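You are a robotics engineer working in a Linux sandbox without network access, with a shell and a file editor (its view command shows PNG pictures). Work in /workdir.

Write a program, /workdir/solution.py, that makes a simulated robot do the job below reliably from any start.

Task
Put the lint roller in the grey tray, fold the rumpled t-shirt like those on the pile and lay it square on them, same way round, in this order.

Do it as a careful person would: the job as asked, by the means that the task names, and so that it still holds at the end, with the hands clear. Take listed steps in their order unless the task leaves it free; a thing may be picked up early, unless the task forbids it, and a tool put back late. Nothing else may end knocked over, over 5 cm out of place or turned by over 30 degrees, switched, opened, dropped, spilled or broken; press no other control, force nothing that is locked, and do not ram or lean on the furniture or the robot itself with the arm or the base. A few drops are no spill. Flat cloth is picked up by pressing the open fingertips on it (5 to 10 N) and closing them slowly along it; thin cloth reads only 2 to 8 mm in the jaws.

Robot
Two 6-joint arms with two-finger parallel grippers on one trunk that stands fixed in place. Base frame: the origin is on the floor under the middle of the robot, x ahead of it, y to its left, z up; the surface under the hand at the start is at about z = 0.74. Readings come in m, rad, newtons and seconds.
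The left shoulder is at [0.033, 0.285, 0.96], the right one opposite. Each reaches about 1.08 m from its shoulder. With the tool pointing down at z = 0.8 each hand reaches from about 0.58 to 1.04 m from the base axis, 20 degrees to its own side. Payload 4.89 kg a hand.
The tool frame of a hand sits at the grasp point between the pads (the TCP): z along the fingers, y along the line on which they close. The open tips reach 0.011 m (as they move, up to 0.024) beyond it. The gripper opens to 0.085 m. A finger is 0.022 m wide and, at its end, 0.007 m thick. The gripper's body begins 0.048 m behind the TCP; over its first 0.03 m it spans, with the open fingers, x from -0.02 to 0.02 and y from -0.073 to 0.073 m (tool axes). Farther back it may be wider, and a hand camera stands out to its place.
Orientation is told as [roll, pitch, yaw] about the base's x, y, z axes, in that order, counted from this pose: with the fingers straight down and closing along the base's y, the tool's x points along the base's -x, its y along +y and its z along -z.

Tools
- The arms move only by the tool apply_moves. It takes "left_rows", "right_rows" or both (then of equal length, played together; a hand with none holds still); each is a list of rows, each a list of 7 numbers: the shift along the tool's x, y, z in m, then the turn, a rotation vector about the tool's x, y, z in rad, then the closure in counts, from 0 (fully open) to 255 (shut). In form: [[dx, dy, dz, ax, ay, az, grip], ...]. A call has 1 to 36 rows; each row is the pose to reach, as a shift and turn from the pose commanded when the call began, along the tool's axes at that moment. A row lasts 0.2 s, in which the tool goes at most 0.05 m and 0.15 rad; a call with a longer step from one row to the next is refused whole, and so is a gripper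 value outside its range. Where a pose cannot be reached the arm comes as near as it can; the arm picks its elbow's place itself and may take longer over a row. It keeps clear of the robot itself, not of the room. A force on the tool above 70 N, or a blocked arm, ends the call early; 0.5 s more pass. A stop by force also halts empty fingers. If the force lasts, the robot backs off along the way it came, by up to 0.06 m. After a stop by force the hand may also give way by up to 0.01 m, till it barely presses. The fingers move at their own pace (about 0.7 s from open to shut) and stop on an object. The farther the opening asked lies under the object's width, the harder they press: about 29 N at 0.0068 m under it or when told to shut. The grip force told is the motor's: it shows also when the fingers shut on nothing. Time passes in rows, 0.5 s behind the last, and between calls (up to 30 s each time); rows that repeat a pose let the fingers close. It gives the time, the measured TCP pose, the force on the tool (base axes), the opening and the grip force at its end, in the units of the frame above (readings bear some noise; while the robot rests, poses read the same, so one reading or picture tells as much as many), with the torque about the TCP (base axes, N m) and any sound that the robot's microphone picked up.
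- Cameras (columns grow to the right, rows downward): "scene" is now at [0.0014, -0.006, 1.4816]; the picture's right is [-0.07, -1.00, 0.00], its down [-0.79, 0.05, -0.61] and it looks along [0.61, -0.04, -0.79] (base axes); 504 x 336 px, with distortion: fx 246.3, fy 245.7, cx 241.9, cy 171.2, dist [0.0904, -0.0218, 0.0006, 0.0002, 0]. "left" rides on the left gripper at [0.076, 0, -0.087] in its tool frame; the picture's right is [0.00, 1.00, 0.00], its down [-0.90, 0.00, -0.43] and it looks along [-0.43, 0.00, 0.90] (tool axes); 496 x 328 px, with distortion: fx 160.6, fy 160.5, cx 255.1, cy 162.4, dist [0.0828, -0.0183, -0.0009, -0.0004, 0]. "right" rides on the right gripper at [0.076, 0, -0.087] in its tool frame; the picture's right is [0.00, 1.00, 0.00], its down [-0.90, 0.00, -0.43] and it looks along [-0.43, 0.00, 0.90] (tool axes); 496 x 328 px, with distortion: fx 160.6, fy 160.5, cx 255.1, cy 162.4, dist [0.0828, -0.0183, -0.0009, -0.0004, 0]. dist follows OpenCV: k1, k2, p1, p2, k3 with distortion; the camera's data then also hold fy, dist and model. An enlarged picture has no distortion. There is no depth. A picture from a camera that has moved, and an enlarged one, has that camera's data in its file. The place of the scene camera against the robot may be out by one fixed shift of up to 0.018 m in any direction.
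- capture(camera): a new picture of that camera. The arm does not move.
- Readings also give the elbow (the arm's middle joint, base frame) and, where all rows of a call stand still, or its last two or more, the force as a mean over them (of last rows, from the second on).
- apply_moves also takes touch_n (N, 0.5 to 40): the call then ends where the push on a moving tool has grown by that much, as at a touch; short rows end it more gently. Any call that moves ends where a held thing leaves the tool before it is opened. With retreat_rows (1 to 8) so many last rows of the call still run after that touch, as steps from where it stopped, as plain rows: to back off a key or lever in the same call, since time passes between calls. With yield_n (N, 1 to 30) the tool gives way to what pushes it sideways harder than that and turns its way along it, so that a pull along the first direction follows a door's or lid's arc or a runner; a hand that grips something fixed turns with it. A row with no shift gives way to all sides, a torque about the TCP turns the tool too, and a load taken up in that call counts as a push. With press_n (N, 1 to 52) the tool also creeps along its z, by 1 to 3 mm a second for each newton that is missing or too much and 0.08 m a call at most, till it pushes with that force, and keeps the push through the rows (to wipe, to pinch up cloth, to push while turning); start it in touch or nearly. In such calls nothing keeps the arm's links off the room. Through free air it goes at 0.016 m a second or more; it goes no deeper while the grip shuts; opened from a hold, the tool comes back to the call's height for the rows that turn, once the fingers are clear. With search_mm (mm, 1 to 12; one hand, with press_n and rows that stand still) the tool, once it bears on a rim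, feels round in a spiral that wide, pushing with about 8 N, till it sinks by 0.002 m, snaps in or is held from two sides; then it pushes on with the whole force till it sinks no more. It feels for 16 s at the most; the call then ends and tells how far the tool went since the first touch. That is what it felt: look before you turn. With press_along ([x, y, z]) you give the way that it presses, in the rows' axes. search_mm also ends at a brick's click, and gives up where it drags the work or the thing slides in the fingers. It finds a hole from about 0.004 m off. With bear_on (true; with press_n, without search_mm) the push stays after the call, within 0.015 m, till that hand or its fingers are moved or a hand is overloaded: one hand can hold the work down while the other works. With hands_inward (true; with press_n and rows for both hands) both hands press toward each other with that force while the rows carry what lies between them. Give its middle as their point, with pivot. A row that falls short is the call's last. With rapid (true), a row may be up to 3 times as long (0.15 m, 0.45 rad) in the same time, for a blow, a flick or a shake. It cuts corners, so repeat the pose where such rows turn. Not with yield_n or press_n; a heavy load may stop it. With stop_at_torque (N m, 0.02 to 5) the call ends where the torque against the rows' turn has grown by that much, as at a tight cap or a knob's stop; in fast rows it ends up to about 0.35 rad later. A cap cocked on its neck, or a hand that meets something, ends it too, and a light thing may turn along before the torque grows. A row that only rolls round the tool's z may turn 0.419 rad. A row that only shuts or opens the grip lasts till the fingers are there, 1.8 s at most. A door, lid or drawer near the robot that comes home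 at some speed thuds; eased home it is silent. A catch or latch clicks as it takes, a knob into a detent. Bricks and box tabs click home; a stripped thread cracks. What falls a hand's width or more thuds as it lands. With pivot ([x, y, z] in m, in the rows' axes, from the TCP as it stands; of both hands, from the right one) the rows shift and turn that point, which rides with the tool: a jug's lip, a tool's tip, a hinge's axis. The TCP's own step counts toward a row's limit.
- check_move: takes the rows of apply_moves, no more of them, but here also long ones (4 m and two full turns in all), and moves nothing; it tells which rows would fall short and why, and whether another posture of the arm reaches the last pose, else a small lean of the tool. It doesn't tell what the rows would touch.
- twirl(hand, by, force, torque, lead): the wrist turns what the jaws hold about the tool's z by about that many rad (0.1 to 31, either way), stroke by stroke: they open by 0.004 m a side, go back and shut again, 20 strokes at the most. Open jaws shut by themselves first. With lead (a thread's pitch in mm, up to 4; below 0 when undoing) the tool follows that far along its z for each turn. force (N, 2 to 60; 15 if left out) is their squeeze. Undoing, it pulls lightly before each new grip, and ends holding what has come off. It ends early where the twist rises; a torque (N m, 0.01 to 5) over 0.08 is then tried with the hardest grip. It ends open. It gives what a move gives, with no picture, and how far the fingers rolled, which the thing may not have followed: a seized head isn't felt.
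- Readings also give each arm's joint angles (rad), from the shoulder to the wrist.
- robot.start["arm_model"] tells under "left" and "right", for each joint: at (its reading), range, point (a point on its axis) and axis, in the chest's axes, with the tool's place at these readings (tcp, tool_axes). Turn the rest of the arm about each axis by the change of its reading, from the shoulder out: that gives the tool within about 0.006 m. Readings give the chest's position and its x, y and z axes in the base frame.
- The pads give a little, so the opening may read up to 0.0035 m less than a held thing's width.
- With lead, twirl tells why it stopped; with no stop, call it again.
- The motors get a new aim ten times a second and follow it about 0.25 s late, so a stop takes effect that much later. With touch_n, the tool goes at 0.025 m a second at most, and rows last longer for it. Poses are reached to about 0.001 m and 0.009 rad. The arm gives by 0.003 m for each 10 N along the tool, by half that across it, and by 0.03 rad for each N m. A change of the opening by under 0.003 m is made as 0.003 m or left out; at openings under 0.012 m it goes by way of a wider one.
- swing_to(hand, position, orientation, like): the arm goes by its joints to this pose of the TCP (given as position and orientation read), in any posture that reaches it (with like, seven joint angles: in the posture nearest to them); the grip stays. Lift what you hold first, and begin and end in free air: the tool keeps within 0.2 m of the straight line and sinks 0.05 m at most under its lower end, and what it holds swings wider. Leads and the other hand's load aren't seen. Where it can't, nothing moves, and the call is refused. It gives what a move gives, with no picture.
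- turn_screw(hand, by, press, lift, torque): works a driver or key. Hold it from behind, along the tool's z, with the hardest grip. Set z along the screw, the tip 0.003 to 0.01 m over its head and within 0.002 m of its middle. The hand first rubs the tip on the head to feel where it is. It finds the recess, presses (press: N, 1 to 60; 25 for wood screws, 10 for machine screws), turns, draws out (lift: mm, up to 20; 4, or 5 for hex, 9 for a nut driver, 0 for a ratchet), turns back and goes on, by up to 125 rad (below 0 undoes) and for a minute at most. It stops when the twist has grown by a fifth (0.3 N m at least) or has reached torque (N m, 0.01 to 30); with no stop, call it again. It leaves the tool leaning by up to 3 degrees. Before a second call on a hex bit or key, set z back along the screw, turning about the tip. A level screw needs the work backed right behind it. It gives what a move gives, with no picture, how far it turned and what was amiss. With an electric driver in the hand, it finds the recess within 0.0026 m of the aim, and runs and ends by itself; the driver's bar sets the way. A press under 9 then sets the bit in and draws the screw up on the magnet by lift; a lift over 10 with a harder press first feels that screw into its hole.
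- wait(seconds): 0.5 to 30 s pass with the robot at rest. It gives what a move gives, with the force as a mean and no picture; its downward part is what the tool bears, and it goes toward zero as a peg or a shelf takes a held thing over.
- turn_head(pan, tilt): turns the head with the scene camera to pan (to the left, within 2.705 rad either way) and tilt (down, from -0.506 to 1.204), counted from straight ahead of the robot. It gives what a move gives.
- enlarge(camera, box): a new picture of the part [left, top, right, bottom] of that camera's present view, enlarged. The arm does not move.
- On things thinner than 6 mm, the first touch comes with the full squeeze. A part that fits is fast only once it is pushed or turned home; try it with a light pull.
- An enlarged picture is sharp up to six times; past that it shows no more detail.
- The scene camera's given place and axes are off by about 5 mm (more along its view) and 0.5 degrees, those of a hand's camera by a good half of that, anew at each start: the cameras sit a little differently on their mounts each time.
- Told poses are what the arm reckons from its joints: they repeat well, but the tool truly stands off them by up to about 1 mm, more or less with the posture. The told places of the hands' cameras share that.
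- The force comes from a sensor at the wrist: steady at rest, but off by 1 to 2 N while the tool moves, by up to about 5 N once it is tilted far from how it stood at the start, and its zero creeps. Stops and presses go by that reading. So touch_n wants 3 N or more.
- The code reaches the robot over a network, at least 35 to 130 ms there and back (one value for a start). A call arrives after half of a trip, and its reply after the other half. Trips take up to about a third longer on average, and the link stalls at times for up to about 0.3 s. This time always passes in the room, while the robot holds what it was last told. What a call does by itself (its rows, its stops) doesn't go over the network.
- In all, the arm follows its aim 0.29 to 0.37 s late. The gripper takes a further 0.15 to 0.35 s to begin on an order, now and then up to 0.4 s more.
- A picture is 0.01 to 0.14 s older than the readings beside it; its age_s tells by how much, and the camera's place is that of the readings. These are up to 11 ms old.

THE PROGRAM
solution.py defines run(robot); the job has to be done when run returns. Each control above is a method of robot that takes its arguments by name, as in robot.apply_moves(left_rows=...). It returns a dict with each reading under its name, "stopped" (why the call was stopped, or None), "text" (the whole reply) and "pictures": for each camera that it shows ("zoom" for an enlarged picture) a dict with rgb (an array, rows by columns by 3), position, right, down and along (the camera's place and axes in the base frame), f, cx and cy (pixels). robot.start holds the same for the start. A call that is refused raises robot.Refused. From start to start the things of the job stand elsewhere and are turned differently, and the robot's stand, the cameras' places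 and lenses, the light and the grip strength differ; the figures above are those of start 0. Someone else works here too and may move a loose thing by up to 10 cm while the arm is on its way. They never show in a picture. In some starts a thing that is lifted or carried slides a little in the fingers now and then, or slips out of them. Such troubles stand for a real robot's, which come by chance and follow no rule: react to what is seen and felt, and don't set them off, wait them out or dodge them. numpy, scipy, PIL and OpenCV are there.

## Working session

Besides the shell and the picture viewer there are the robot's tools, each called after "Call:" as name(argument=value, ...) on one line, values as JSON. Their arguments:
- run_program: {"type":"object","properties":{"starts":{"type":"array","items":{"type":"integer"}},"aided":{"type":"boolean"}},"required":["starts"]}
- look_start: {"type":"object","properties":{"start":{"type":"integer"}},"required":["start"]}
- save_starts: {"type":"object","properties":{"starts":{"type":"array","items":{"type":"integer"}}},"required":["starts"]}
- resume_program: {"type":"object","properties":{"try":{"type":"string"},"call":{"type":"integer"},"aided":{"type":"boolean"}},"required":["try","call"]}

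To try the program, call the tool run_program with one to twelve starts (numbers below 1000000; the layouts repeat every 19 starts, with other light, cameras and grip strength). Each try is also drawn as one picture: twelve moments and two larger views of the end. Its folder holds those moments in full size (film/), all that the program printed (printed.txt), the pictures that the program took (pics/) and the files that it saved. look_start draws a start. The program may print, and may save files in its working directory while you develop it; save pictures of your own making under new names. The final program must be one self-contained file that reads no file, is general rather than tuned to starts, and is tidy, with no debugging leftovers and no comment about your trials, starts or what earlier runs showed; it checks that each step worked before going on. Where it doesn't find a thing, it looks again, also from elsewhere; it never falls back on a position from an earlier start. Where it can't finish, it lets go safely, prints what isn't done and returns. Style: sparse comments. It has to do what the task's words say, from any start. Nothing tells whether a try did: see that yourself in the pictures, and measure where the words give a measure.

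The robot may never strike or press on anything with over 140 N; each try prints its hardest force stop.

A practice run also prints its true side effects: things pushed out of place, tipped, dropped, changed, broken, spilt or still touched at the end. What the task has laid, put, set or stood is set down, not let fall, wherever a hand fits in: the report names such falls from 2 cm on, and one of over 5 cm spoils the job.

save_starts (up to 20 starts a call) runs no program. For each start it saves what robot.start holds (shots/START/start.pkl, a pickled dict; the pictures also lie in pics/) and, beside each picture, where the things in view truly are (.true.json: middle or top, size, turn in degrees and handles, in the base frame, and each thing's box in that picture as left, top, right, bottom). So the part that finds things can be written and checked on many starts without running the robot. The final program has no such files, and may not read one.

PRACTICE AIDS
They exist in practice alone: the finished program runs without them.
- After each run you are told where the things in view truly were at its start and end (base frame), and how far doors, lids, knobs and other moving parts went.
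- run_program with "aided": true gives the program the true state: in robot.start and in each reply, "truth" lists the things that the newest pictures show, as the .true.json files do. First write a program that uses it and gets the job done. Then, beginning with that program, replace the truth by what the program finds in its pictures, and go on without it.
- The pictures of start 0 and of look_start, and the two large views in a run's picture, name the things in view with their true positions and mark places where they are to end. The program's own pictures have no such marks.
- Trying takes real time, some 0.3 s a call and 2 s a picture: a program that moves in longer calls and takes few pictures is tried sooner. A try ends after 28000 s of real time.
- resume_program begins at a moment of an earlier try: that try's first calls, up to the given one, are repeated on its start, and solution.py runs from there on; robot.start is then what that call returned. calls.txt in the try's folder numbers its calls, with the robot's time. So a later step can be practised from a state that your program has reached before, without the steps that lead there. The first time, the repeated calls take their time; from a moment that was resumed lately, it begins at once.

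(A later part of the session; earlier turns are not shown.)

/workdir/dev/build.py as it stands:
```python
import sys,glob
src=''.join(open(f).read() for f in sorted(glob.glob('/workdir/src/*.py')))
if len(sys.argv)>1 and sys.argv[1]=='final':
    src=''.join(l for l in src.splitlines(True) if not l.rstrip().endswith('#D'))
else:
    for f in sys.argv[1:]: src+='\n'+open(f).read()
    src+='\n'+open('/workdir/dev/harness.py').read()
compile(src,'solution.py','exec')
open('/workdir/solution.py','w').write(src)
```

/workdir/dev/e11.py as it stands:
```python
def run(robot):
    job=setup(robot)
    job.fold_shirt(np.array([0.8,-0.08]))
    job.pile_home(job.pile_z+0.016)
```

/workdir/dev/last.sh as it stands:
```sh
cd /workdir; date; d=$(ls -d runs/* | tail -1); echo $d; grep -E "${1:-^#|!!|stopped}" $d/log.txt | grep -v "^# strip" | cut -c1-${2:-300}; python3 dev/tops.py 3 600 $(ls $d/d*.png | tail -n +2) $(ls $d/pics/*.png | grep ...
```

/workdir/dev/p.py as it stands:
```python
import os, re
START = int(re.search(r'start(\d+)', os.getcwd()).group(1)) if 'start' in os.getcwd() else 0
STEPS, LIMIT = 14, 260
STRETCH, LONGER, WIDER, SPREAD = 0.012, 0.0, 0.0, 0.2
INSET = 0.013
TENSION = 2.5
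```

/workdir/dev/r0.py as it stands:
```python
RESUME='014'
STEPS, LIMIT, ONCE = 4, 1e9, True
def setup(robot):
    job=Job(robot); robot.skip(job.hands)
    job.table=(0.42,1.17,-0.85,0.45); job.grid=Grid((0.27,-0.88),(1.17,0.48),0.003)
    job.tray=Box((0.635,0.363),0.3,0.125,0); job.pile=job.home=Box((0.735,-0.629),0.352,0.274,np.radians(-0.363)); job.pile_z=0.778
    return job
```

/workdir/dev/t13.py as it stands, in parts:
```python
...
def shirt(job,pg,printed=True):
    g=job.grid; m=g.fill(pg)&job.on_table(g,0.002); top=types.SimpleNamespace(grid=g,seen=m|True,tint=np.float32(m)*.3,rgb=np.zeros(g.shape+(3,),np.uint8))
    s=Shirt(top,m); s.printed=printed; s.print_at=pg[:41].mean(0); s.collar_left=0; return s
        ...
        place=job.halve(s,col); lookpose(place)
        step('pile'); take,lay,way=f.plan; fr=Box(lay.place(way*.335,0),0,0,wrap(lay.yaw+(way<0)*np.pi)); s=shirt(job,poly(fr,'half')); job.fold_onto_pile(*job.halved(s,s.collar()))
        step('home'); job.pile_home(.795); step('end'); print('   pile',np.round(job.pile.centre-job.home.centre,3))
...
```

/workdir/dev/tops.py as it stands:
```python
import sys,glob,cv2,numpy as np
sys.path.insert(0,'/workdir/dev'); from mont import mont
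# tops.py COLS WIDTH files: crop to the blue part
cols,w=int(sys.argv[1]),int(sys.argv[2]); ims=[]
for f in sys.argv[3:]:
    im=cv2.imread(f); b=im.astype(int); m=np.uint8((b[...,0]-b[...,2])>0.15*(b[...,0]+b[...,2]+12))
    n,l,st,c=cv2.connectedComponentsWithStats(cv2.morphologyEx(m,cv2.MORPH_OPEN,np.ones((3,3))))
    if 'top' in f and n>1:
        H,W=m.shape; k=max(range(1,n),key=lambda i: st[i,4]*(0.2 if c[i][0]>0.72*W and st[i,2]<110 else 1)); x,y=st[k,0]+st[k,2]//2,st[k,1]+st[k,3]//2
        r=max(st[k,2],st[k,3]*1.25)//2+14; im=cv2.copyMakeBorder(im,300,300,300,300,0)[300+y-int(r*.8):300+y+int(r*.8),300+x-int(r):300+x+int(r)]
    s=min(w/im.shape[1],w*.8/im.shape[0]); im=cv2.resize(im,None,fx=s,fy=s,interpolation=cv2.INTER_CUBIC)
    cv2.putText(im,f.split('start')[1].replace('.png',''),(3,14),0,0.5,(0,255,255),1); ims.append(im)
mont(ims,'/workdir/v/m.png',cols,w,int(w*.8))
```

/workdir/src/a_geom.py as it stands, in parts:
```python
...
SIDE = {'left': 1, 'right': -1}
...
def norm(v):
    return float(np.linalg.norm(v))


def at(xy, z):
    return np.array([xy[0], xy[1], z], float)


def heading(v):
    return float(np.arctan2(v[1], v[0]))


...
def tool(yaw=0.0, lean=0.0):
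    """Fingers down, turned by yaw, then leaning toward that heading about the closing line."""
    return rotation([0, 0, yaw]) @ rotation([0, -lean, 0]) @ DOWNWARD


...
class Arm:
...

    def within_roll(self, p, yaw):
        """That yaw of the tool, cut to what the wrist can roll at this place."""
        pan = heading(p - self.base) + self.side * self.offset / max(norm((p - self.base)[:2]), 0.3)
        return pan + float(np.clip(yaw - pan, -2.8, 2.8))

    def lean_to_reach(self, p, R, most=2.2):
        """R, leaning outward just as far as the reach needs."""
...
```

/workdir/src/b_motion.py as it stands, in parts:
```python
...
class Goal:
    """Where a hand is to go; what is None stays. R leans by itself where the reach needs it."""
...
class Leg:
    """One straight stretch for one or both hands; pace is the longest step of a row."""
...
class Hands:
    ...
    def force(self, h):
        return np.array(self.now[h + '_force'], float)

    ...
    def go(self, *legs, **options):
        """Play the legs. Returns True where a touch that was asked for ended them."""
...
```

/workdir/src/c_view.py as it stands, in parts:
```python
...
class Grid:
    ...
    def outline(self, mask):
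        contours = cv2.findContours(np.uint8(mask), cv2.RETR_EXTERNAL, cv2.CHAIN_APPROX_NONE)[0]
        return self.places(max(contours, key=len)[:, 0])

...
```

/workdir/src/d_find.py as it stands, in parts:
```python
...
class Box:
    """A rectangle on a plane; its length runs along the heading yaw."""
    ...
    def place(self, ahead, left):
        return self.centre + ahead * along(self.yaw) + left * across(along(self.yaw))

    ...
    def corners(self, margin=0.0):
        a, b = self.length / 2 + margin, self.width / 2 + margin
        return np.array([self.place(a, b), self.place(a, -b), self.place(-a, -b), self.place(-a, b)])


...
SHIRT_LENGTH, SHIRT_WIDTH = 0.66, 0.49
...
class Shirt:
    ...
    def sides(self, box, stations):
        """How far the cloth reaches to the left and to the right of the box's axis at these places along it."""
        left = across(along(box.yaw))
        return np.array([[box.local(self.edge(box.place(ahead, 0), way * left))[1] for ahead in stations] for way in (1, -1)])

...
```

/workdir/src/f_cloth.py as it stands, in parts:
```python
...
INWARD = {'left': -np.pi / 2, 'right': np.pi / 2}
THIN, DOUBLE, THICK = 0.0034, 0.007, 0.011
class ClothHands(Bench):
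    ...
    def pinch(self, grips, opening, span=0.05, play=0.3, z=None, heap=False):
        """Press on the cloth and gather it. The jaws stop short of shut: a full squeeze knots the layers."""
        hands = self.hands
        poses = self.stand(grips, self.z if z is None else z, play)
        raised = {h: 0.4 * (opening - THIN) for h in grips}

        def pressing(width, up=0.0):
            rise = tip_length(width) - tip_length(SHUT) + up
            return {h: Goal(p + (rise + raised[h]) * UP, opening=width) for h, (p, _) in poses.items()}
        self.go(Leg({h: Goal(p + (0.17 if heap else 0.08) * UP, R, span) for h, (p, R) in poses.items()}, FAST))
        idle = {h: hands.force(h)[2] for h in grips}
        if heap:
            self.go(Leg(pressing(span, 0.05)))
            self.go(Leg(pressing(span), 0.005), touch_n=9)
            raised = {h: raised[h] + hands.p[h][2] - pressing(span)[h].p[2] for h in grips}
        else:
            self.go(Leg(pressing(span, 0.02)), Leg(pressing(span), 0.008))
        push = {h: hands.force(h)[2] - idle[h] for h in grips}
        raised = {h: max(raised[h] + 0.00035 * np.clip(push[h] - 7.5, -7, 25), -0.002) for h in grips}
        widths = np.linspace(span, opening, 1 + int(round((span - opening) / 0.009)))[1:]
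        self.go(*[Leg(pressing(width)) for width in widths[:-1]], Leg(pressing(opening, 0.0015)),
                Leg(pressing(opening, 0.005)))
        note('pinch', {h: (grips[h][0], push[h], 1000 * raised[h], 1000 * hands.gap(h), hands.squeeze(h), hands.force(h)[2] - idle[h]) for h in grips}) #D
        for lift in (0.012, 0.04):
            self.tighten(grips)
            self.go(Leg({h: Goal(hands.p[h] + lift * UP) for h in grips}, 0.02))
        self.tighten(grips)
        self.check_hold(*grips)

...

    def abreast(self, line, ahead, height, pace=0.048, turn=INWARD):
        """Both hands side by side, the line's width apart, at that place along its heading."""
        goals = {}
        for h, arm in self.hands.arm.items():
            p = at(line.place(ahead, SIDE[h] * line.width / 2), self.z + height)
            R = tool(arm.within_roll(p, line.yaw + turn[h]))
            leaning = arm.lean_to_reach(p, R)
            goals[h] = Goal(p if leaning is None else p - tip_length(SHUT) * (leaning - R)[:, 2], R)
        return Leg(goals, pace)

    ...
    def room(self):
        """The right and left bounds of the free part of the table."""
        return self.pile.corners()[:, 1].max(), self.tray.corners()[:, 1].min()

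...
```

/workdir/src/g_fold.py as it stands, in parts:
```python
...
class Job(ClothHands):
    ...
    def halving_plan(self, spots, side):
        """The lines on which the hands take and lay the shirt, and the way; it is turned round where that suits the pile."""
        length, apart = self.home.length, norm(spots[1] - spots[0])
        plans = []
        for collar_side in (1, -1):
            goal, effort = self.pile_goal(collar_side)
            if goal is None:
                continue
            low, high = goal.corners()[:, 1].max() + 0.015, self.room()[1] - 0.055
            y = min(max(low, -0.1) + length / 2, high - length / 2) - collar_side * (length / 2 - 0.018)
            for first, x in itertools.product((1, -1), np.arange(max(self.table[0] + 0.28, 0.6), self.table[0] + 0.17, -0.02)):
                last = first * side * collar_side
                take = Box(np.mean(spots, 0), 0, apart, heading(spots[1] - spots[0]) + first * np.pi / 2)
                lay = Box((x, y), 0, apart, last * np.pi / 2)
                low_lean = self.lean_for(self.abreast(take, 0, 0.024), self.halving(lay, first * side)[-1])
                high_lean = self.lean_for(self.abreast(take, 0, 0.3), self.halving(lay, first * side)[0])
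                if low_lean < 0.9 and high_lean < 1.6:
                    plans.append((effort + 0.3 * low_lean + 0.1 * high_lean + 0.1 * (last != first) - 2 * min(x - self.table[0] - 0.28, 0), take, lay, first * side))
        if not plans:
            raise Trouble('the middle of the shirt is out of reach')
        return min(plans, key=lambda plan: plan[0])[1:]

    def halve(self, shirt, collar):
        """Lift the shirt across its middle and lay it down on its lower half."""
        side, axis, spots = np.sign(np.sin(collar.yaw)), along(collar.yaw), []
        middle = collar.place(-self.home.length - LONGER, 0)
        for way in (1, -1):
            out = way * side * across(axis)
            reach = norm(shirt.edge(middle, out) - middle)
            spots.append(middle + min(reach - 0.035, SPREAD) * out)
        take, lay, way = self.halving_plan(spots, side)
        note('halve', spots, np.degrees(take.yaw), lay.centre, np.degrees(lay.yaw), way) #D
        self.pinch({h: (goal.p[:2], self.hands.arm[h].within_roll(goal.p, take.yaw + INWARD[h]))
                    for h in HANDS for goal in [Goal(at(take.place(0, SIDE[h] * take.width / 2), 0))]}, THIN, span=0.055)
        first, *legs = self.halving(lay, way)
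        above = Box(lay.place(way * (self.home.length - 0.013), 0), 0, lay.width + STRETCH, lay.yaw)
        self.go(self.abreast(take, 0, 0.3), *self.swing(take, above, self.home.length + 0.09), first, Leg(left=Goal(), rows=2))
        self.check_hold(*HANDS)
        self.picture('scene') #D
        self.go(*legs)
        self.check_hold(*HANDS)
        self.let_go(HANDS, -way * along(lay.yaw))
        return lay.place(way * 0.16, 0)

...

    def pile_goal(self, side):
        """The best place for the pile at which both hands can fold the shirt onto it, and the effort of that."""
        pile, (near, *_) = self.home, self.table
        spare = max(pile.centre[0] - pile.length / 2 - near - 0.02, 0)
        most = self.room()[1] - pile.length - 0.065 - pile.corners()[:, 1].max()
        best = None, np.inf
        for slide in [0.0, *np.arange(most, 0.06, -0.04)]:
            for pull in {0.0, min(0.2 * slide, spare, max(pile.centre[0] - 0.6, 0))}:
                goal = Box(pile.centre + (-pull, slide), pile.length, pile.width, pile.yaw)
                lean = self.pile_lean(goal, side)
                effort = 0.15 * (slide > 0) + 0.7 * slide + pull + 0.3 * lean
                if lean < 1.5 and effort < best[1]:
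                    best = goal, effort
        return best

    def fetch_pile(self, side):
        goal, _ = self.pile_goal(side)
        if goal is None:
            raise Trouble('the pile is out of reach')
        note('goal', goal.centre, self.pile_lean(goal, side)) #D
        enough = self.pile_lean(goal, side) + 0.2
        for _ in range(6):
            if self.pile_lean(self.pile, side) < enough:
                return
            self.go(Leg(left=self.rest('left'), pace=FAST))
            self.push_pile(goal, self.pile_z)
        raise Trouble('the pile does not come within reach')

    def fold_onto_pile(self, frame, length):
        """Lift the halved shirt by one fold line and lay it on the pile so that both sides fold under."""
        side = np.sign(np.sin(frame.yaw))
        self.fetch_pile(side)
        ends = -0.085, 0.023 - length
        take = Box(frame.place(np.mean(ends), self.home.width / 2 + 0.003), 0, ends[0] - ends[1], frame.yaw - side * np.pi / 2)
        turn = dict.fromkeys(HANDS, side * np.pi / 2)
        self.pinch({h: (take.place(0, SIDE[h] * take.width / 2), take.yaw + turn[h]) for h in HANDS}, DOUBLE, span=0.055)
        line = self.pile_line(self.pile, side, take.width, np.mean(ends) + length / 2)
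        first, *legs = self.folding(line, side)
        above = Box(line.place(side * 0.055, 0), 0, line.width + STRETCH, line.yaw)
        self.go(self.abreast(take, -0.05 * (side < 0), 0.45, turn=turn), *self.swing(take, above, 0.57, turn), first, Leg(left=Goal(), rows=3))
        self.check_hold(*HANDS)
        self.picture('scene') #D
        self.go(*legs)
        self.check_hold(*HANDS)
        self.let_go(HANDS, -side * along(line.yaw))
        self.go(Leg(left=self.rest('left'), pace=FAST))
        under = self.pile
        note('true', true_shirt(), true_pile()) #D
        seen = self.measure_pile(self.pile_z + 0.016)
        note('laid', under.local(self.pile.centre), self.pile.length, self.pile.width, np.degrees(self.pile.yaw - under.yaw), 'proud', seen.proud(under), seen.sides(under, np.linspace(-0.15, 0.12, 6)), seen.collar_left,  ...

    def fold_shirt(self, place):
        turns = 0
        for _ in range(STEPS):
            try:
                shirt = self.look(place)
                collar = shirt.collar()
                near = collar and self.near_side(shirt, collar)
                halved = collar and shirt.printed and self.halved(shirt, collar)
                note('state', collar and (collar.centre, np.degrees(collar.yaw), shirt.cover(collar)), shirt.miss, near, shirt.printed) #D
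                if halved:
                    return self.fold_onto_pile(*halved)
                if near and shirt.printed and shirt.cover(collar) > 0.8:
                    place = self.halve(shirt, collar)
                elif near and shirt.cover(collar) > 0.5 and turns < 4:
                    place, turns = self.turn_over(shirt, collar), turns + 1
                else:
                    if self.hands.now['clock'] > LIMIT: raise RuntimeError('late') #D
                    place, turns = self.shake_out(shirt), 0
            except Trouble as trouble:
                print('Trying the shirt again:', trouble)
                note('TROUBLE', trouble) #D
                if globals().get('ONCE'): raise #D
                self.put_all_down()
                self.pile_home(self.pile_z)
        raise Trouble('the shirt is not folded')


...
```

```bash
cd /workdir && grep -h "^# pinch" runs/01[3-7]*/log.txt | python3 -c "
import sys,re
rows=[]
for l in sys.stdin:
    for h,b in re.findall(r'(left|right):\[\[([^\]]*\] [^\]]*)\]',l):
        v=[float(x) for x in b.replace(']','').split()]
        if len(v)==7: rows.append((v[2],v[3],v[4],v[5],v[6],v[0],v[1],h))
for r in sorted(rows): print('push %5.1f raised %5.2f gap %5.1f sq %5.1f resid %5.1f at %.2f %.2f %s'%r)
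" | awk '{printf "%s%s", $0, (NR%2?"  |  ":"\n")}'
```

```text
push  -0.4 raised -2.00 gap   3.9 sq  20.3 resid  -0.2 at 0.67 0.04 right  |  push   0.0 raised -2.00 gap   4.8 sq   6.9 resid  -0.1 at 0.93 0.30 left
push   0.0 raised -2.00 gap   6.4 sq   8.1 resid  -0.8 at 0.94 -0.43 right  |  push   0.8 raised -2.00 gap   3.2 sq   0.9 resid  -0.5 at 0.83 -0.38 right
push   0.9 raised -2.00 gap   4.9 sq   7.8 resid  -0.6 at 0.47 -0.08 right  |  push   1.2 raised -2.00 gap   3.6 sq  41.7 resid   0.0 at 0.68 0.10 left
push   1.2 raised -2.00 gap   4.7 sq   4.6 resid  -0.7 at 0.57 0.10 right  |  push   1.3 raised -0.73 gap   7.9 sq   6.3 resid   0.1 at 0.47 -0.06 right
push   1.4 raised -2.00 gap   4.7 sq   6.3 resid  -1.0 at 0.66 0.06 left  |  push   1.4 raised -0.69 gap   8.9 sq   7.3 resid   1.7 at 0.47 -0.06 right
push   1.5 raised -2.00 gap   3.6 sq  15.4 resid  -0.4 at 0.84 0.39 left  |  push   1.5 raised -1.66 gap   5.6 sq   3.7 resid  -1.2 at 0.44 0.46 left
push   1.5 raised -1.66 gap   8.9 sq   0.4 resid  -0.4 at 0.57 -0.05 left  |  push   1.6 raised -2.00 gap   3.2 sq  19.5 resid  -0.3 at 0.64 0.09 left
push   1.6 raised -2.00 gap   4.8 sq   4.1 resid  -0.3 at 0.63 0.08 left  |  push   2.2 raised -1.85 gap   4.0 sq   1.6 resid   1.4 at 0.99 -0.31 right
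push   2.2 raised -1.85 gap   4.0 sq   1.9 resid   0.2 at 0.98 -0.43 right  |  push   2.3 raised -1.82 gap   6.4 sq  18.2 resid  -0.2 at 0.69 0.04 right
push   2.5 raised -1.75 gap   4.3 sq   5.9 resid   0.2 at 0.76 -0.35 right  |  push   2.5 raised -1.31 gap   6.0 sq   4.9 resid  -0.4 at 0.51 -0.04 left
push   2.6 raised -1.72 gap   4.3 sq   7.3 resid   0.4 at 0.57 0.00 left  |  push   2.6 raised  5.45 gap   5.9 sq   8.0 resid   2.0 at 0.69 0.23 left
push   2.8 raised -1.65 gap   3.6 sq  41.7 resid   0.7 at 0.95 -0.01 left  |  push   2.8 raised -1.65 gap   4.8 sq   6.9 resid   0.5 at 1.00 -0.34 right
push   2.8 raised  2.52 gap   6.0 sq   5.6 resid  -0.8 at 0.54 0.48 left  |  push   2.9 raised -1.61 gap   4.8 sq   7.4 resid   0.4 at 1.04 0.29 left
push   2.9 raised  1.43 gap  10.3 sq   1.5 resid  -0.4 at 0.50 -0.04 right  |  push   2.9 raised  1.43 gap  11.2 sq   0.1 resid  -0.1 at 0.78 0.34 left
push   3.1 raised -1.54 gap   5.5 sq  10.7 resid   0.0 at 0.80 0.12 right  |  push   3.2 raised -1.50 gap   4.8 sq   8.3 resid   0.1 at 0.68 -0.07 right
push   3.2 raised -1.50 gap   5.6 sq  10.4 resid  -0.3 at 0.54 -0.05 left  |  push   3.2 raised -1.06 gap   4.8 sq   4.1 resid  -0.4 at 0.47 -0.20 left
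push   3.3 raised -1.03 gap   6.7 sq  11.4 resid   2.0 at 0.43 -0.01 left  |  push   3.6 raised -1.36 gap   4.9 sq   9.8 resid  -0.4 at 0.55 0.09 right
push   3.7 raised -1.33 gap   3.6 sq  29.0 resid   0.0 at 0.54 -0.12 right  |  push   3.7 raised -1.33 gap   4.8 sq   3.3 resid  -0.4 at 0.59 0.15 right
push   3.7 raised -1.33 gap   5.3 sq   9.7 resid  -0.2 at 0.67 -0.01 right  |  push   3.7 raised -1.33 gap   5.6 sq  10.9 resid   0.5 at 0.65 -0.11 right
push   3.8 raised -1.29 gap   4.3 sq   7.7 resid   0.1 at 0.57 0.00 right  |  push   3.8 raised -1.29 gap   4.7 sq   4.8 resid   0.1 at 0.69 0.31 left
push   3.8 raised  1.75 gap  10.9 sq   0.8 resid  -0.2 at 0.79 0.02 right  |  push   3.9 raised -1.26 gap   3.2 sq  27.8 resid   0.3 at 0.44 -0.04 right
push   3.9 raised -1.26 gap   4.3 sq   4.6 resid   0.0 at 0.57 -0.06 right  |  push   4.0 raised -1.23 gap   4.0 sq  10.0 resid  -0.4 at 0.62 -0.14 right
push   4.0 raised -1.23 gap   5.3 sq   8.8 resid  -0.1 at 0.60 0.10 left  |  push   4.0 raised -1.23 gap  13.2 sq   0.2 resid   0.2 at 0.65 -0.14 right
push   4.0 raised  0.21 gap   7.2 sq   9.7 resid   0.7 at 0.47 -0.05 right  |  push   4.2 raised -1.16 gap   6.4 sq  23.8 resid  -0.2 at 0.53 0.10 right
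push   4.2 raised  0.28 gap   7.6 sq   5.2 resid   0.3 at 0.46 -0.04 right  |  push   4.2 raised  0.28 gap   8.3 sq   4.2 resid   0.6 at 0.56 0.40 right
push   4.3 raised -1.12 gap   5.6 sq  15.1 resid  -0.1 at 0.63 0.09 right  |  push   4.4 raised -1.08 gap   5.6 sq   7.4 resid  -0.1 at 0.69 0.07 left
push   4.5 raised -1.05 gap   5.6 sq   8.0 resid   0.5 at 0.61 0.34 left  |  push   4.6 raised -1.01 gap   3.6 sq   4.4 resid  -0.6 at 0.65 -0.29 right
push   4.6 raised -1.01 gap   4.8 sq   9.9 resid  -0.1 at 1.04 0.29 left  |  push   4.7 raised -0.98 gap   5.2 sq   4.3 resid   0.8 at 0.52 0.25 right
push   4.7 raised -0.54 gap   5.7 sq   6.6 resid   0.3 at 0.45 0.24 left  |  push   4.7 raised  0.46 gap   7.1 sq  26.1 resid   0.7 at 0.78 -0.01 left
push   4.8 raised -0.94 gap   5.3 sq   7.9 resid   0.2 at 0.75 0.34 left  |  push   4.8 raised -0.51 gap   6.1 sq  11.3 resid   0.9 at 0.41 -0.01 left
push   4.9 raised -0.91 gap   4.4 sq   2.5 resid   0.4 at 0.59 -0.05 right  |  push   4.9 raised -0.91 gap   4.8 sq   6.8 resid  -0.6 at 0.56 0.10 left
push   5.0 raised -0.88 gap   3.6 sq  27.3 resid   0.1 at 0.58 0.04 left  |  push   5.0 raised -0.88 gap   4.4 sq   5.3 resid   0.8 at 0.72 -0.25 right
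push   5.0 raised -0.43 gap   5.7 sq   8.1 resid   1.3 at 0.45 0.13 left  |  push   5.0 raised -0.43 gap   6.1 sq   7.2 resid  -0.1 at 0.45 -0.11 left
push   5.1 raised -0.84 gap   5.9 sq  13.7 resid   0.6 at 0.72 0.01 left  |  push   5.2 raised -0.81 gap   4.3 sq   4.9 resid   0.2 at 0.55 0.08 left
push   5.2 raised -0.81 gap   4.4 sq   4.1 resid   0.1 at 0.66 -0.36 right  |  push   5.2 raised -0.81 gap   4.7 sq   4.5 resid   0.0 at 0.71 -0.26 right
push   5.2 raised -0.81 gap   4.8 sq   4.6 resid   0.3 at 0.78 -0.31 right  |  push   5.2 raised -0.81 gap   4.8 sq   4.8 resid   0.0 at 0.49 -0.11 left
push   5.2 raised -0.81 gap   4.8 sq   8.9 resid   0.4 at 0.61 0.04 right  |  push   5.2 raised -0.36 gap   6.1 sq   4.8 resid   0.1 at 0.43 0.09 left
push   5.2 raised  0.64 gap   9.1 sq  12.5 resid   2.6 at 0.71 -0.07 left  |  push   5.3 raised -0.77 gap   4.9 sq   9.6 resid   0.0 at 0.62 0.03 left
push   5.3 raised -0.77 gap   5.2 sq   3.7 resid   0.4 at 0.64 0.16 right  |  push   5.3 raised  0.67 gap   9.7 sq   8.8 resid   1.5 at 0.70 0.02 right
push   5.5 raised -0.70 gap   4.3 sq   4.0 resid   0.2 at 0.81 0.22 left  |  push   5.5 raised -0.70 gap   4.8 sq   3.5 resid   0.7 at 0.49 0.30 right
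push   5.5 raised -0.26 gap   4.0 sq   5.3 resid   0.3 at 0.61 0.23 left  |  push   5.6 raised -0.23 gap   4.8 sq   5.0 resid  -0.1 at 0.40 0.02 left
push   5.6 raised  0.78 gap   8.3 sq   6.5 resid  -0.3 at 0.54 -0.00 right  |  push   5.6 raised  0.78 gap   8.4 sq   5.2 resid   1.0 at 0.55 0.44 right
push   5.7 raised -0.63 gap   5.6 sq   9.1 resid  -0.8 at 0.54 0.09 right  |  push   5.7 raised -0.19 gap   6.0 sq   6.5 resid   0.1 at 0.29 -0.01 left
push   5.7 raised  0.81 gap   9.6 sq  12.3 resid   3.1 at 0.71 -0.07 left  |  push   5.8 raised -0.59 gap   6.0 sq   2.0 resid  -0.4 at 0.84 0.23 left
push   5.9 raised -0.56 gap   4.4 sq   3.0 resid   0.2 at 0.60 0.12 right  |  push   6.0 raised -0.53 gap   4.4 sq   4.6 resid   0.0 at 0.71 0.14 left
push   6.0 raised -0.53 gap   5.2 sq   5.0 resid  -0.4 at 0.69 0.71 left  |  push   6.0 raised  0.92 gap   8.8 sq   5.1 resid   1.6 at 0.77 0.50 left
push   6.1 raised -0.05 gap   6.5 sq  15.3 resid   0.3 at 0.58 -0.28 left  |  push   6.2 raised -0.46 gap   5.2 sq   5.9 resid   0.5 at 0.64 0.12 right
push   6.2 raised -0.01 gap   5.6 sq   6.0 resid   0.2 at 0.38 -0.07 left  |  push   6.2 raised  0.98 gap   8.0 sq   5.7 resid   2.1 at 0.70 -0.05 left
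push   6.3 raised -0.42 gap   4.4 sq   3.2 resid  -0.2 at 0.69 -0.07 right  |  push   6.3 raised -0.42 gap   6.0 sq   5.5 resid  -0.5 at 0.62 0.57 left
push   6.4 raised -0.39 gap   4.0 sq   3.8 resid   0.4 at 0.55 -0.11 right  |  push   6.4 raised -0.39 gap   4.4 sq   4.6 resid   0.4 at 0.68 0.22 left
push   6.5 raised  1.09 gap   6.1 sq   9.3 resid   0.6 at 0.46 0.01 left  |  push   6.5 raised  1.09 gap   6.7 sq  12.7 resid   1.9 at 0.70 0.03 right
push   6.6 raised  0.12 gap   5.6 sq   7.8 resid   0.5 at 0.57 0.09 left  |  push   6.8 raised -0.24 gap   4.4 sq   6.0 resid   0.0 at 0.68 0.29 left
push   6.8 raised  2.79 gap  11.2 sq   2.6 resid   0.6 at 0.78 0.02 right  |  push   6.9 raised -0.21 gap   4.4 sq   6.2 resid   0.5 at 0.79 -0.06 right
push   6.9 raised -0.21 gap   5.2 sq  10.1 resid   0.0 at 0.69 0.11 left  |  push   7.0 raised  1.26 gap   9.6 sq  12.8 resid   3.3 at 0.71 -0.06 left
push   7.1 raised  0.30 gap   4.4 sq  12.8 resid   0.0 at 1.06 -0.14 right  |  push   7.2 raised -0.10 gap   4.8 sq  26.2 resid   1.6 at 0.54 0.04 left
push   7.2 raised  1.33 gap   6.7 sq  28.3 resid   0.9 at 0.46 0.02 left  |  push   7.2 raised  1.33 gap   8.8 sq   5.3 resid   0.6 at 0.78 0.46 left
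push   7.3 raised -0.07 gap   4.3 sq   5.0 resid   0.1 at 0.61 -0.05 right  |  push   7.9 raised  0.58 gap   5.9 sq   9.3 resid   1.7 at 0.61 -0.08 left
push   8.0 raised  0.17 gap   8.1 sq  13.8 resid   1.5 at 0.61 0.65 left  |  push   8.2 raised  0.24 gap   6.4 sq  10.8 resid   0.4 at 0.57 -0.06 left
push   8.3 raised  3.32 gap  11.2 sq   0.3 resid   1.4 at 0.52 0.34 right  |  push   8.4 raised  0.32 gap   3.5 sq  39.3 resid   0.3 at 0.88 0.03 right
push   8.4 raised  0.32 gap   4.8 sq   5.9 resid   0.2 at 0.61 -0.09 right  |  push   8.4 raised  0.32 gap   5.0 sq   5.7 resid   1.3 at 0.58 -0.08 right
push   8.4 raised  0.32 gap   6.8 sq  28.4 resid   2.2 at 0.65 0.02 left  |  push   8.9 raised  3.53 gap  10.4 sq   0.1 resid  -0.3 at 0.51 0.01 left
push   9.2 raised  0.59 gap   5.2 sq  16.3 resid   1.9 at 0.74 0.63 left  |  push   9.3 raised  3.67 gap  10.8 sq   4.1 resid   3.0 at 0.48 0.23 left
push  10.0 raised  0.88 gap   6.0 sq  13.7 resid   0.1 at 0.66 0.10 left  |  push  12.2 raised  1.65 gap   5.7 sq   4.9 resid   0.2 at 0.54 0.20 left
push  21.2 raised  7.83 gap  10.9 sq   0.0 resid  -0.8 at 0.51 0.01 left  |  
```

```bash
cd /workdir && python3 - <<'E'
p='src/f_cloth.py'; s=open(p).read()
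s=s.replace('''        push = {h: hands.force(h)[2] - idle[h] for h in grips}
        raised = {h: max(raised[h] + 0.00035 * np.clip(push[h] - 7.5, -7, 25), -0.002) for h in grips}
''','''        for again in (True, True, False):
            push = {h: hands.force(h)[2] - idle[h] for h in grips}
            raised = {h: max(raised[h] + 0.00035 * np.clip(push[h] - 8, -6, 25), -0.006) for h in grips}
            if min(push.values()) > 4.5 or not again:
                break
            self.go(Leg(pressing(span)))
''')
open(p,'w').write(s)
p='src/g_fold.py'; s=open(p).read()
a=s.index("        side, axis, spots = np.sign"); b=s.index("        take, lay, way = self.halving_plan")
s=s[:a]+'''        side, length = np.sign(np.sin(collar.yaw)), self.home.length + LONGER
        reach = shirt.sides(collar, -length - np.array([0, 0.06, 0.12])).mean(1)
        if collar.place(-length, reach[int(side < 0)])[0] > self.table[0] + 0.015 and reach[0] - reach[1] > SHIRT_WIDTH - 0.05:
            collar = Box(collar.centre, 0, 0, collar.yaw - reach.mean() / (length + 0.06))
        reach = shirt.sides(collar, [-length])[:, 0]
        spots = [collar.place(-length, np.sign(left) * min(abs(left) - 0.04, SPREAD)) for left in reach[::int(side)]]
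'''+s[b:]
s=s.replace('''        self.pinch({h: (goal.p[:2], self.hands.arm[h].within_roll(goal.p, take.yaw + INWARD[h]))
                    for h in HANDS for goal in [Goal(at(take.place(0, SIDE[h] * take.width / 2), 0))]}, THIN, span=0.055)
''','''        self.pinch(self.ends_of(take), THIN, span=0.055)
''')
s=s.replace("self.pinch({h: (take.place(0, SIDE[h] * take.width / 2), take.yaw + turn[h]) for h in HANDS}, DOUBLE, span=0.055)","self.pinch(self.ends_of(take, turn), DOUBLE, span=0.055)")
open(p,'w').write(s)
p='src/f_cloth.py'; s=open(p).read()
s=s.replace('''    def abreast(self, line, ahead, height, pace=0.048, turn=INWARD):
        """Both hands side by side, the line's width apart, at that place along its heading."""
        goals = {}
        for h, arm in self.hands.arm.items():
            p = at(line.place(ahead, SIDE[h] * line.width / 2), self.z + height)
            R = tool(arm.within_roll(p, line.yaw + turn[h]))
            leaning = arm.lean_to_reach(p, R)
''','''    def ends_of(self, line, turn=INWARD, ahead=0.0):
        """Grips at both ends of a line that runs across its heading."""
        ends = {h: line.place(ahead, SIDE[h] * line.width / 2) for h in HANDS}
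        return {h: (xy, self.hands.arm[h].within_roll(xy, line.yaw + turn[h])) for h, xy in ends.items()}

    def abreast(self, line, ahead, height, pace=0.048, turn=INWARD):
        """Both hands side by side, the line's width apart, at that place along its heading."""
        goals = {}
        for h, (xy, yaw) in self.ends_of(line, turn, ahead).items():
            p, R = at(xy, self.z + height), tool(yaw)
            leaning = self.hands.arm[h].lean_to_reach(p, R)
''')
open(p,'w').write(s)
p='src/a_geom.py'; s=open(p).read()
s=s.replace('''    def within_roll(self, p, yaw):''','''    def within_roll(self, xy, yaw):''').replace("pan = heading(p - self.base) + self.side * self.offset / max(norm((p - self.base)[:2]), 0.3)","pan = heading(xy - self.base[:2]) + self.side * self.offset / max(norm(xy - self.base[:2]), 0.3)")
open(p,'w').write(s)
E
python3 dev/t13.py 5 2>&1 | cut -c1-220; python3 dev/build.py dev/p.py dev/r0.py dev/e11.py
```

```text
===== 5 -1
   first: line [ 1.02 -0.08] sleeve [0.6  0.06] near 0.42000000000000004
   open: collar [ 0.73 -0.41] room [-0.49  0.3 ] cover 1.0
# halve [array([ 0.5338996 , -0.05522154]), array([ 0.93389804, -0.05410518])] -89.84 [0.7   0.232] -90.0 1.0
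# goal [ 0.735 -0.258] 0.68
   pile [0. 0.]
clock 159 90 [('shake', 64), ('turn', 27), ('halve', 19), ('pile', 37), ('home', 12)] cpu 2.0
===== 5 1
   first: line [ 1.02 -0.08] sleeve [ 0.6  -0.21] near 0.42000000000000004
   open: collar [0.69 0.26] room [-0.49  0.3 ] cover 1.0
# halve [array([ 0.49407339, -0.09075192]), array([ 0.89407339, -0.09070661])] 90.006 [0.7   0.232] -90.0 1.0
# goal [ 0.735 -0.258] 0.68
   pile [0. 0.]
clock 164 91 [('shake', 64), ('turn', 26), ('halve', 25), ('pile', 37), ('home', 12)] cpu 2.0
```

Call:
resume_program(try="014_start5", call=80, aided=true)

```text
start 5: the program ran to its end; ended at 263 s after 54 calls; force stops 0; side effects: ww tray was pushed out of place; ww pile was pushed out of place; picture: runs/018_start5/film.png
truly, at the start (base frame, m): lint roller middle [0.789, -0.33, 0.766], turned -22.0 degrees; grey tray top [0.635, 0.2, 0.744], turned 0.0 degrees; blue work t-shirt middle [0.665, -0.124, 0.781], its own corners (two of the hem, then the upper outer ends) [[0.56, -0.028, 0.742], [0.673, -0.107, 0.741], [0.555, -0.158, 0.743], [0.635, -0.023, 0.741]], the middle of its top edge [0.789, -0.19, 0.749], 13% lying open; grey tray middle [0.635, 0.2, 0.755], turned 0.0 degrees
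truly, at the end (base frame, m): lint roller middle [0.633, 0.356, 0.77], turned 0.0 degrees; grey tray top [0.635, 0.363, 0.744], turned 0.0 degrees; blue work t-shirt middle [0.688, 0.075, 0.748], its own corners (two of the hem, then the upper outer ends) [[0.915, -0.053, 0.742], [0.462, -0.017, 0.742], [0.444, -0.028, 0.743], [0.895, 0.011, 0.746]], the middle of its top edge [0.693, -0.106, 0.743], 49% lying open; grey tray middle [0.635, 0.363, 0.755], turned 0.0 degrees
Trying the shirt again: the pile is not in sight
```

```bash
cd /workdir && bash dev/last.sh '^#|!!|stopped' 700 | grep -v "^# taut"
```

```text
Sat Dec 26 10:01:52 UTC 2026
runs/018_start5
# resumed /workdir/runs/014_start5 80 159.5
# truth [[[1.035 0.304 0.747] [0.741 -0.026 0.758] [1.043 -0.496 0.750] [0.594 0.020 0.741]] [0.741 -0.328 0.742] 0.650 0.763]
# state [[0.731 -0.336] -136.2 0.625] 0.001 [-1.000 [1.047 0.305] left right] False
# pinch {right:[[0.608 0.034] 6.300 -1.610 13.2 0.000 0.400], left:[[1.042 0.293] 5.300 -2.940 3.600 41.1 0.200]}
# tightened {right:[0.100 4.100 5.600]}
# hold {right:[4.100 5.700], left:[3.600 39.7]}
# hold {left:[3.600 39.5], right:[4.100 5.300]}
# hold {left:[3.600 39.5], right:[4.100 5.300]}
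# truth [[[0.984 0.269 0.767] [0.614 0.222 0.790] [0.398 -0.195 0.721] [1.093 -0.262 0.741]] [0.728 -0.353 0.742] 0.860 0.792]
# halved [0.723 -0.364] [-96.33 -89.26] 0.617 0.004 [0.291 0.115]
# state [[0.723 -0.364] -96.33 0.875] 0.002 [-1.000 [0.609 0.245] left right] True
# halve [[0.583 0.011] [0.968 -0.043]] -98.02 [0.694 0.228] -90 1.000
# pinch {left:[[0.968 -0.043] 6.600 -1.260 4.100 4.700 0.200], right:[[0.583 0.011] 6.000 -2.800 4.100 14 0.200]}
# tightened {left:[0.100 4.100 4.500]}
# hold {left:[4.100 4.600], right:[4.100 14.3]}
# hold {left:[4.100 5.100], right:[4.100 14.2]}
# hold {left:[4.100 5.100], right:[4.100 13.8]}
# truth [[[0.915 -0.053 0.742] [0.462 -0.017 0.742] [0.444 -0.028 0.743] [0.895 0.011 0.746]] [0.695 -0.115 0.742] 0.500 0.772]
# halved [0.695 -0.129] [-87.66 -91.55] 0.373 0.002 [0.216 0.253]
# state [[0.695 -0.129] -87.66 0.500] 0.002 None True
# goal [0.735 -0.255] 0.600
# TROUBLE the pile is not in sight
# CRASH Traceback (most recent call last):
# end real 702.8 cpu 2.983
```

View /workdir/v/m.png

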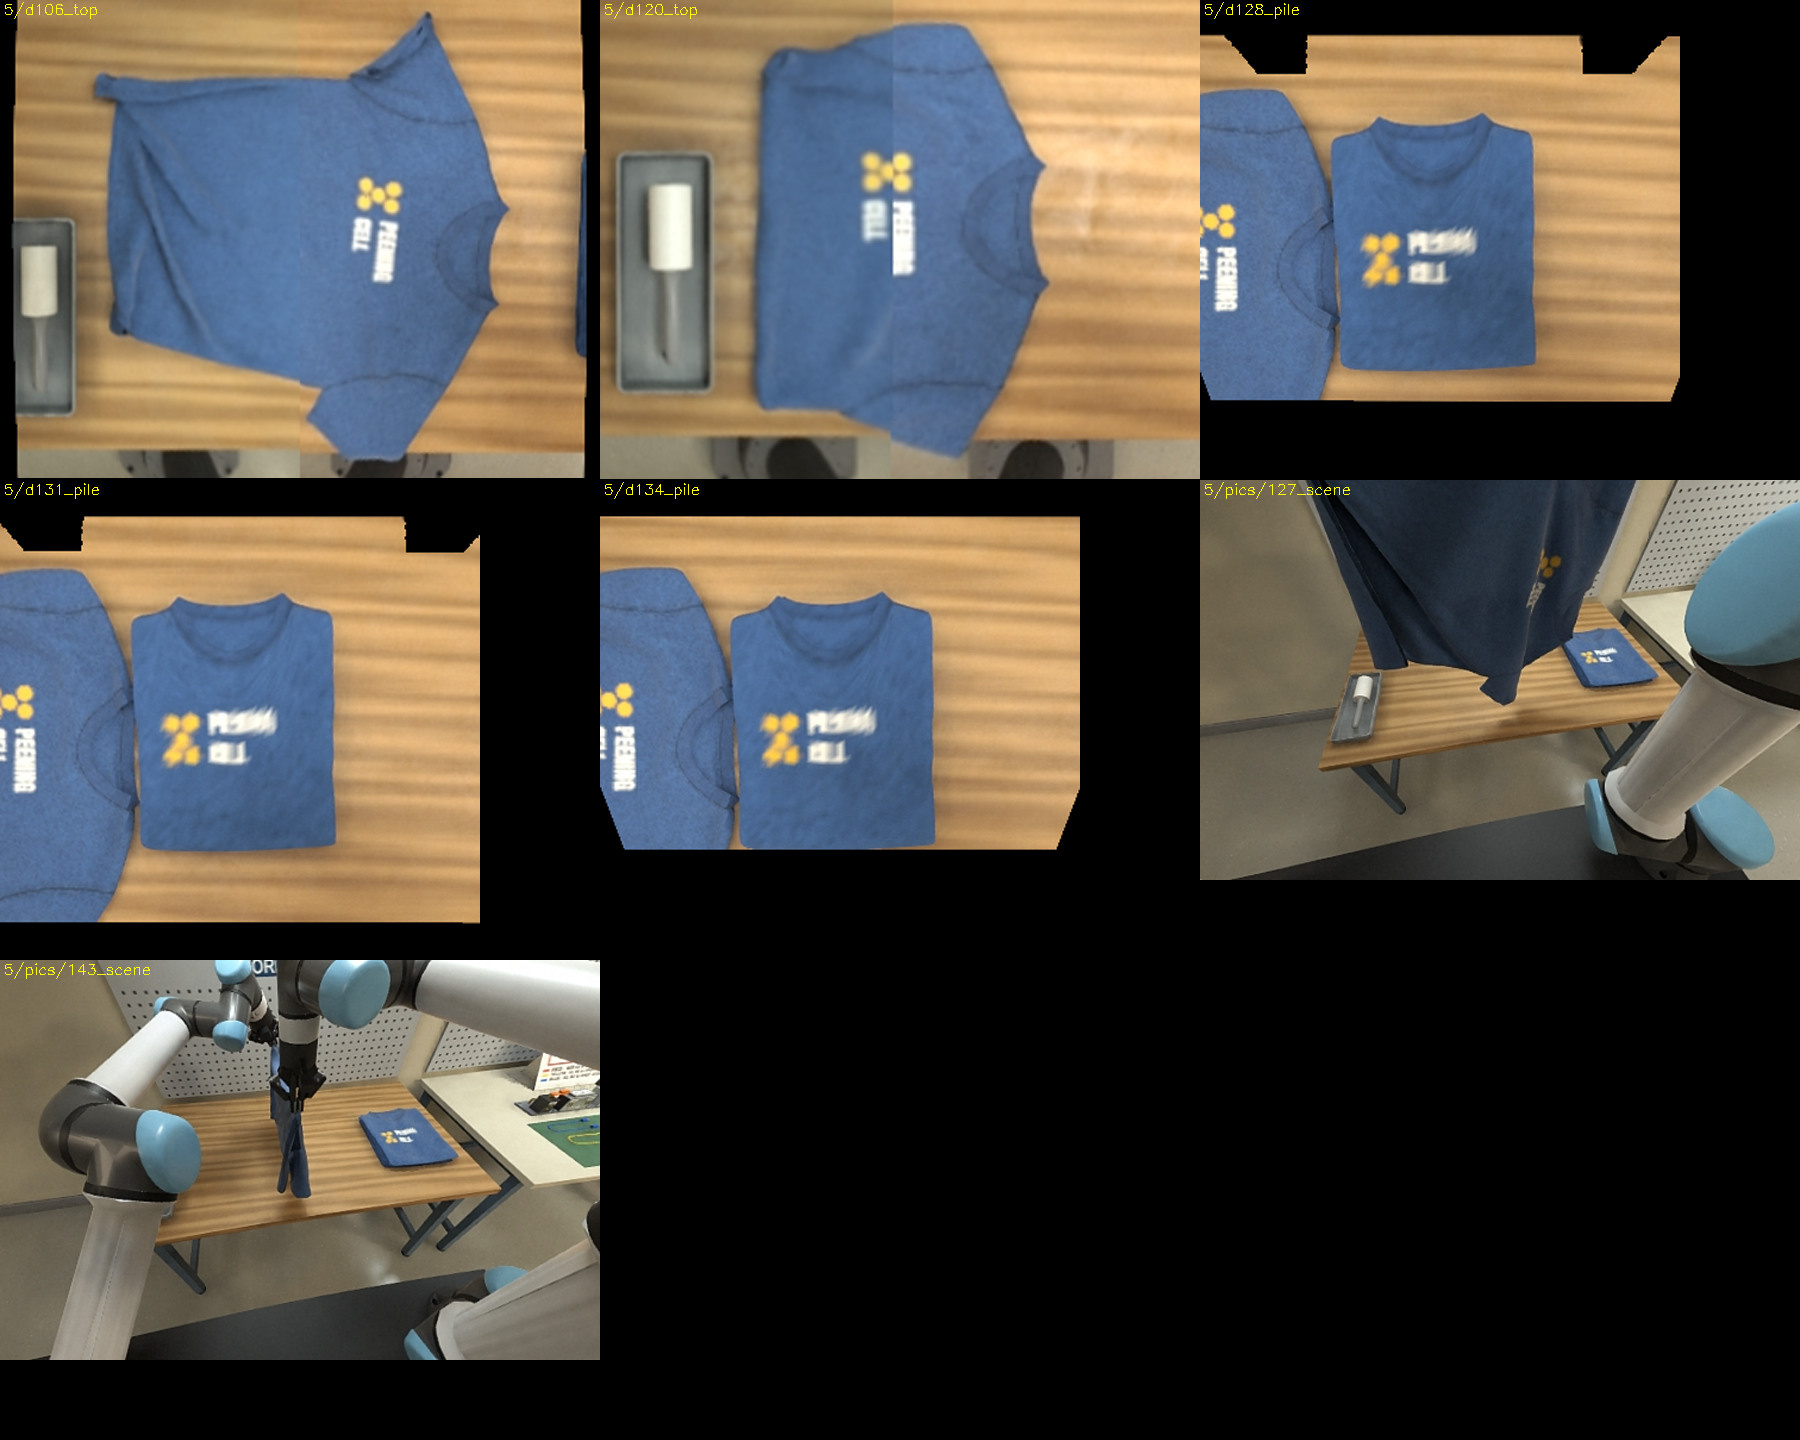

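```bash
cd /workdir && python3 - <<'E'
p='src/g_fold.py'; s=open(p).read()
s=s.replace("low, high = goal.corners()[:, 1].max() + 0.015, self.room()[1] - 0.055","low, high = goal.corners()[:, 1].max() + 0.035, self.room()[1] - 0.055")
s=s.replace('''    def pile_goal(self, side):
        """The best place for the pile at which both hands can fold the shirt onto it, and the effort of that."""
''','''    def pile_goal(self, side, bound):
        """The best place for the pile, right of that bound, at which both hands can fold the shirt onto it; and the effort."""
''')
s=s.replace("most = self.room()[1] - pile.length - 0.065 - pile.corners()[:, 1].max()","most = bound - 0.03 - pile.corners()[:, 1].max()")
s=s.replace("goal, effort = self.pile_goal(collar_side)","goal, effort = self.pile_goal(collar_side, self.room()[1] - 0.06 - length)")
s=s.replace('''    def fetch_pile(self, side):
        goal, _ = self.pile_goal(side)''','''    def fetch_pile(self, side, bound):
        goal, _ = self.pile_goal(side, bound)''')
s=s.replace('''    def fold_onto_pile(self, frame, length):''','''    def fold_onto_pile(self, shirt, frame, length):''')
s=s.replace("self.fetch_pile(side)\n        ends = -0.085, 0.023 - length","self.fetch_pile(side, shirt.outline[:, 1].min())\n        ends = min(SHIRT_LENGTH - 2 * length - 0.035, -0.07), 0.023 - length")
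s=s.replace("return self.fold_onto_pile(*halved)","return self.fold_onto_pile(shirt, *halved)")
open(p,'w').write(s)
E
sed -i 's/job.fold_onto_pile(\*job/job.fold_onto_pile(s,*job/' dev/t13.py; sed -i 's/^STRETCH, LONGER, WIDER, SPREAD = 0.012, 0.0,/STRETCH, LONGER, WIDER, SPREAD = 0.012, -0.014,/' dev/p.py
python3 dev/t13.py 5 2>&1 | cut -c1-220; python3 dev/build.py dev/p.py dev/r0.py dev/e11.py
```

```text
===== 5 -1
   first: line [ 1.02 -0.08] sleeve [0.6  0.06] near 0.42000000000000004
   open: collar [ 0.73 -0.41] room [-0.49  0.3 ] cover 1.0
# halve [array([ 0.53392429, -0.06923002]), array([ 0.93392269, -0.06809667])] -89.838 [0.7   0.232] -90.0 1.0
# goal [ 0.735 -0.278] 0.76
   pile [0. 0.]
clock 159 90 [('shake', 64), ('turn', 27), ('halve', 19), ('pile', 37), ('home', 12)] cpu 1.9
===== 5 1
   first: line [ 1.02 -0.08] sleeve [ 0.6  -0.21] near 0.42000000000000004
   open: collar [0.69 0.26] room [-0.49  0.3 ] cover 1.0
# halve [array([ 0.49434069, -0.07691037]), array([ 0.89434053, -0.07654788])] 90.052 [0.7   0.232] -90.0 1.0
# goal [ 0.735 -0.278] 0.76
   pile [0. 0.]
clock 164 91 [('shake', 64), ('turn', 26), ('halve', 25), ('pile', 37), ('home', 12)] cpu 1.8
```

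Call:
resume_program(try="014_start5", call=80, aided=true)

```text
start 5: the program ran to its end; ended at 312 s after 78 calls; force stops 0; side effects: ww tray was pushed out of place; picture: runs/019_start5/film.png
truly, at the start (base frame, m): lint roller middle [0.789, -0.33, 0.766], turned -22.0 degrees; grey tray top [0.635, 0.2, 0.744], turned 0.0 degrees; blue work t-shirt middle [0.665, -0.124, 0.781], its own corners (two of the hem, then the upper outer ends) [[0.56, -0.028, 0.742], [0.673, -0.107, 0.741], [0.555, -0.158, 0.743], [0.635, -0.023, 0.741]], the middle of its top edge [0.789, -0.19, 0.749], 13% lying open; grey tray middle [0.635, 0.2, 0.755], turned 0.0 degrees
truly, at the end (base frame, m): lint roller middle [0.633, 0.356, 0.77], turned 0.0 degrees; grey tray top [0.635, 0.363, 0.744], turned 0.0 degrees; blue work t-shirt middle [0.72, -0.685, 0.792], its own corners (two of the hem, then the upper outer ends) [[0.83, -0.616, 0.783], [0.819, -0.69, 0.795], [0.814, -0.646, 0.78], [0.762, -0.711, 0.797]], the middle of its top edge [0.912, -0.682, 0.781], 30% lying open; folded blue t-shirt middle [0.738, -0.672, 0.769], turned -89.0 degrees; folded blue t-shirt middle [0.756, -0.59, 0.749], turned -92.0 degrees; grey tray middle [0.635, 0.363, 0.755], turned 0.0 degrees
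```

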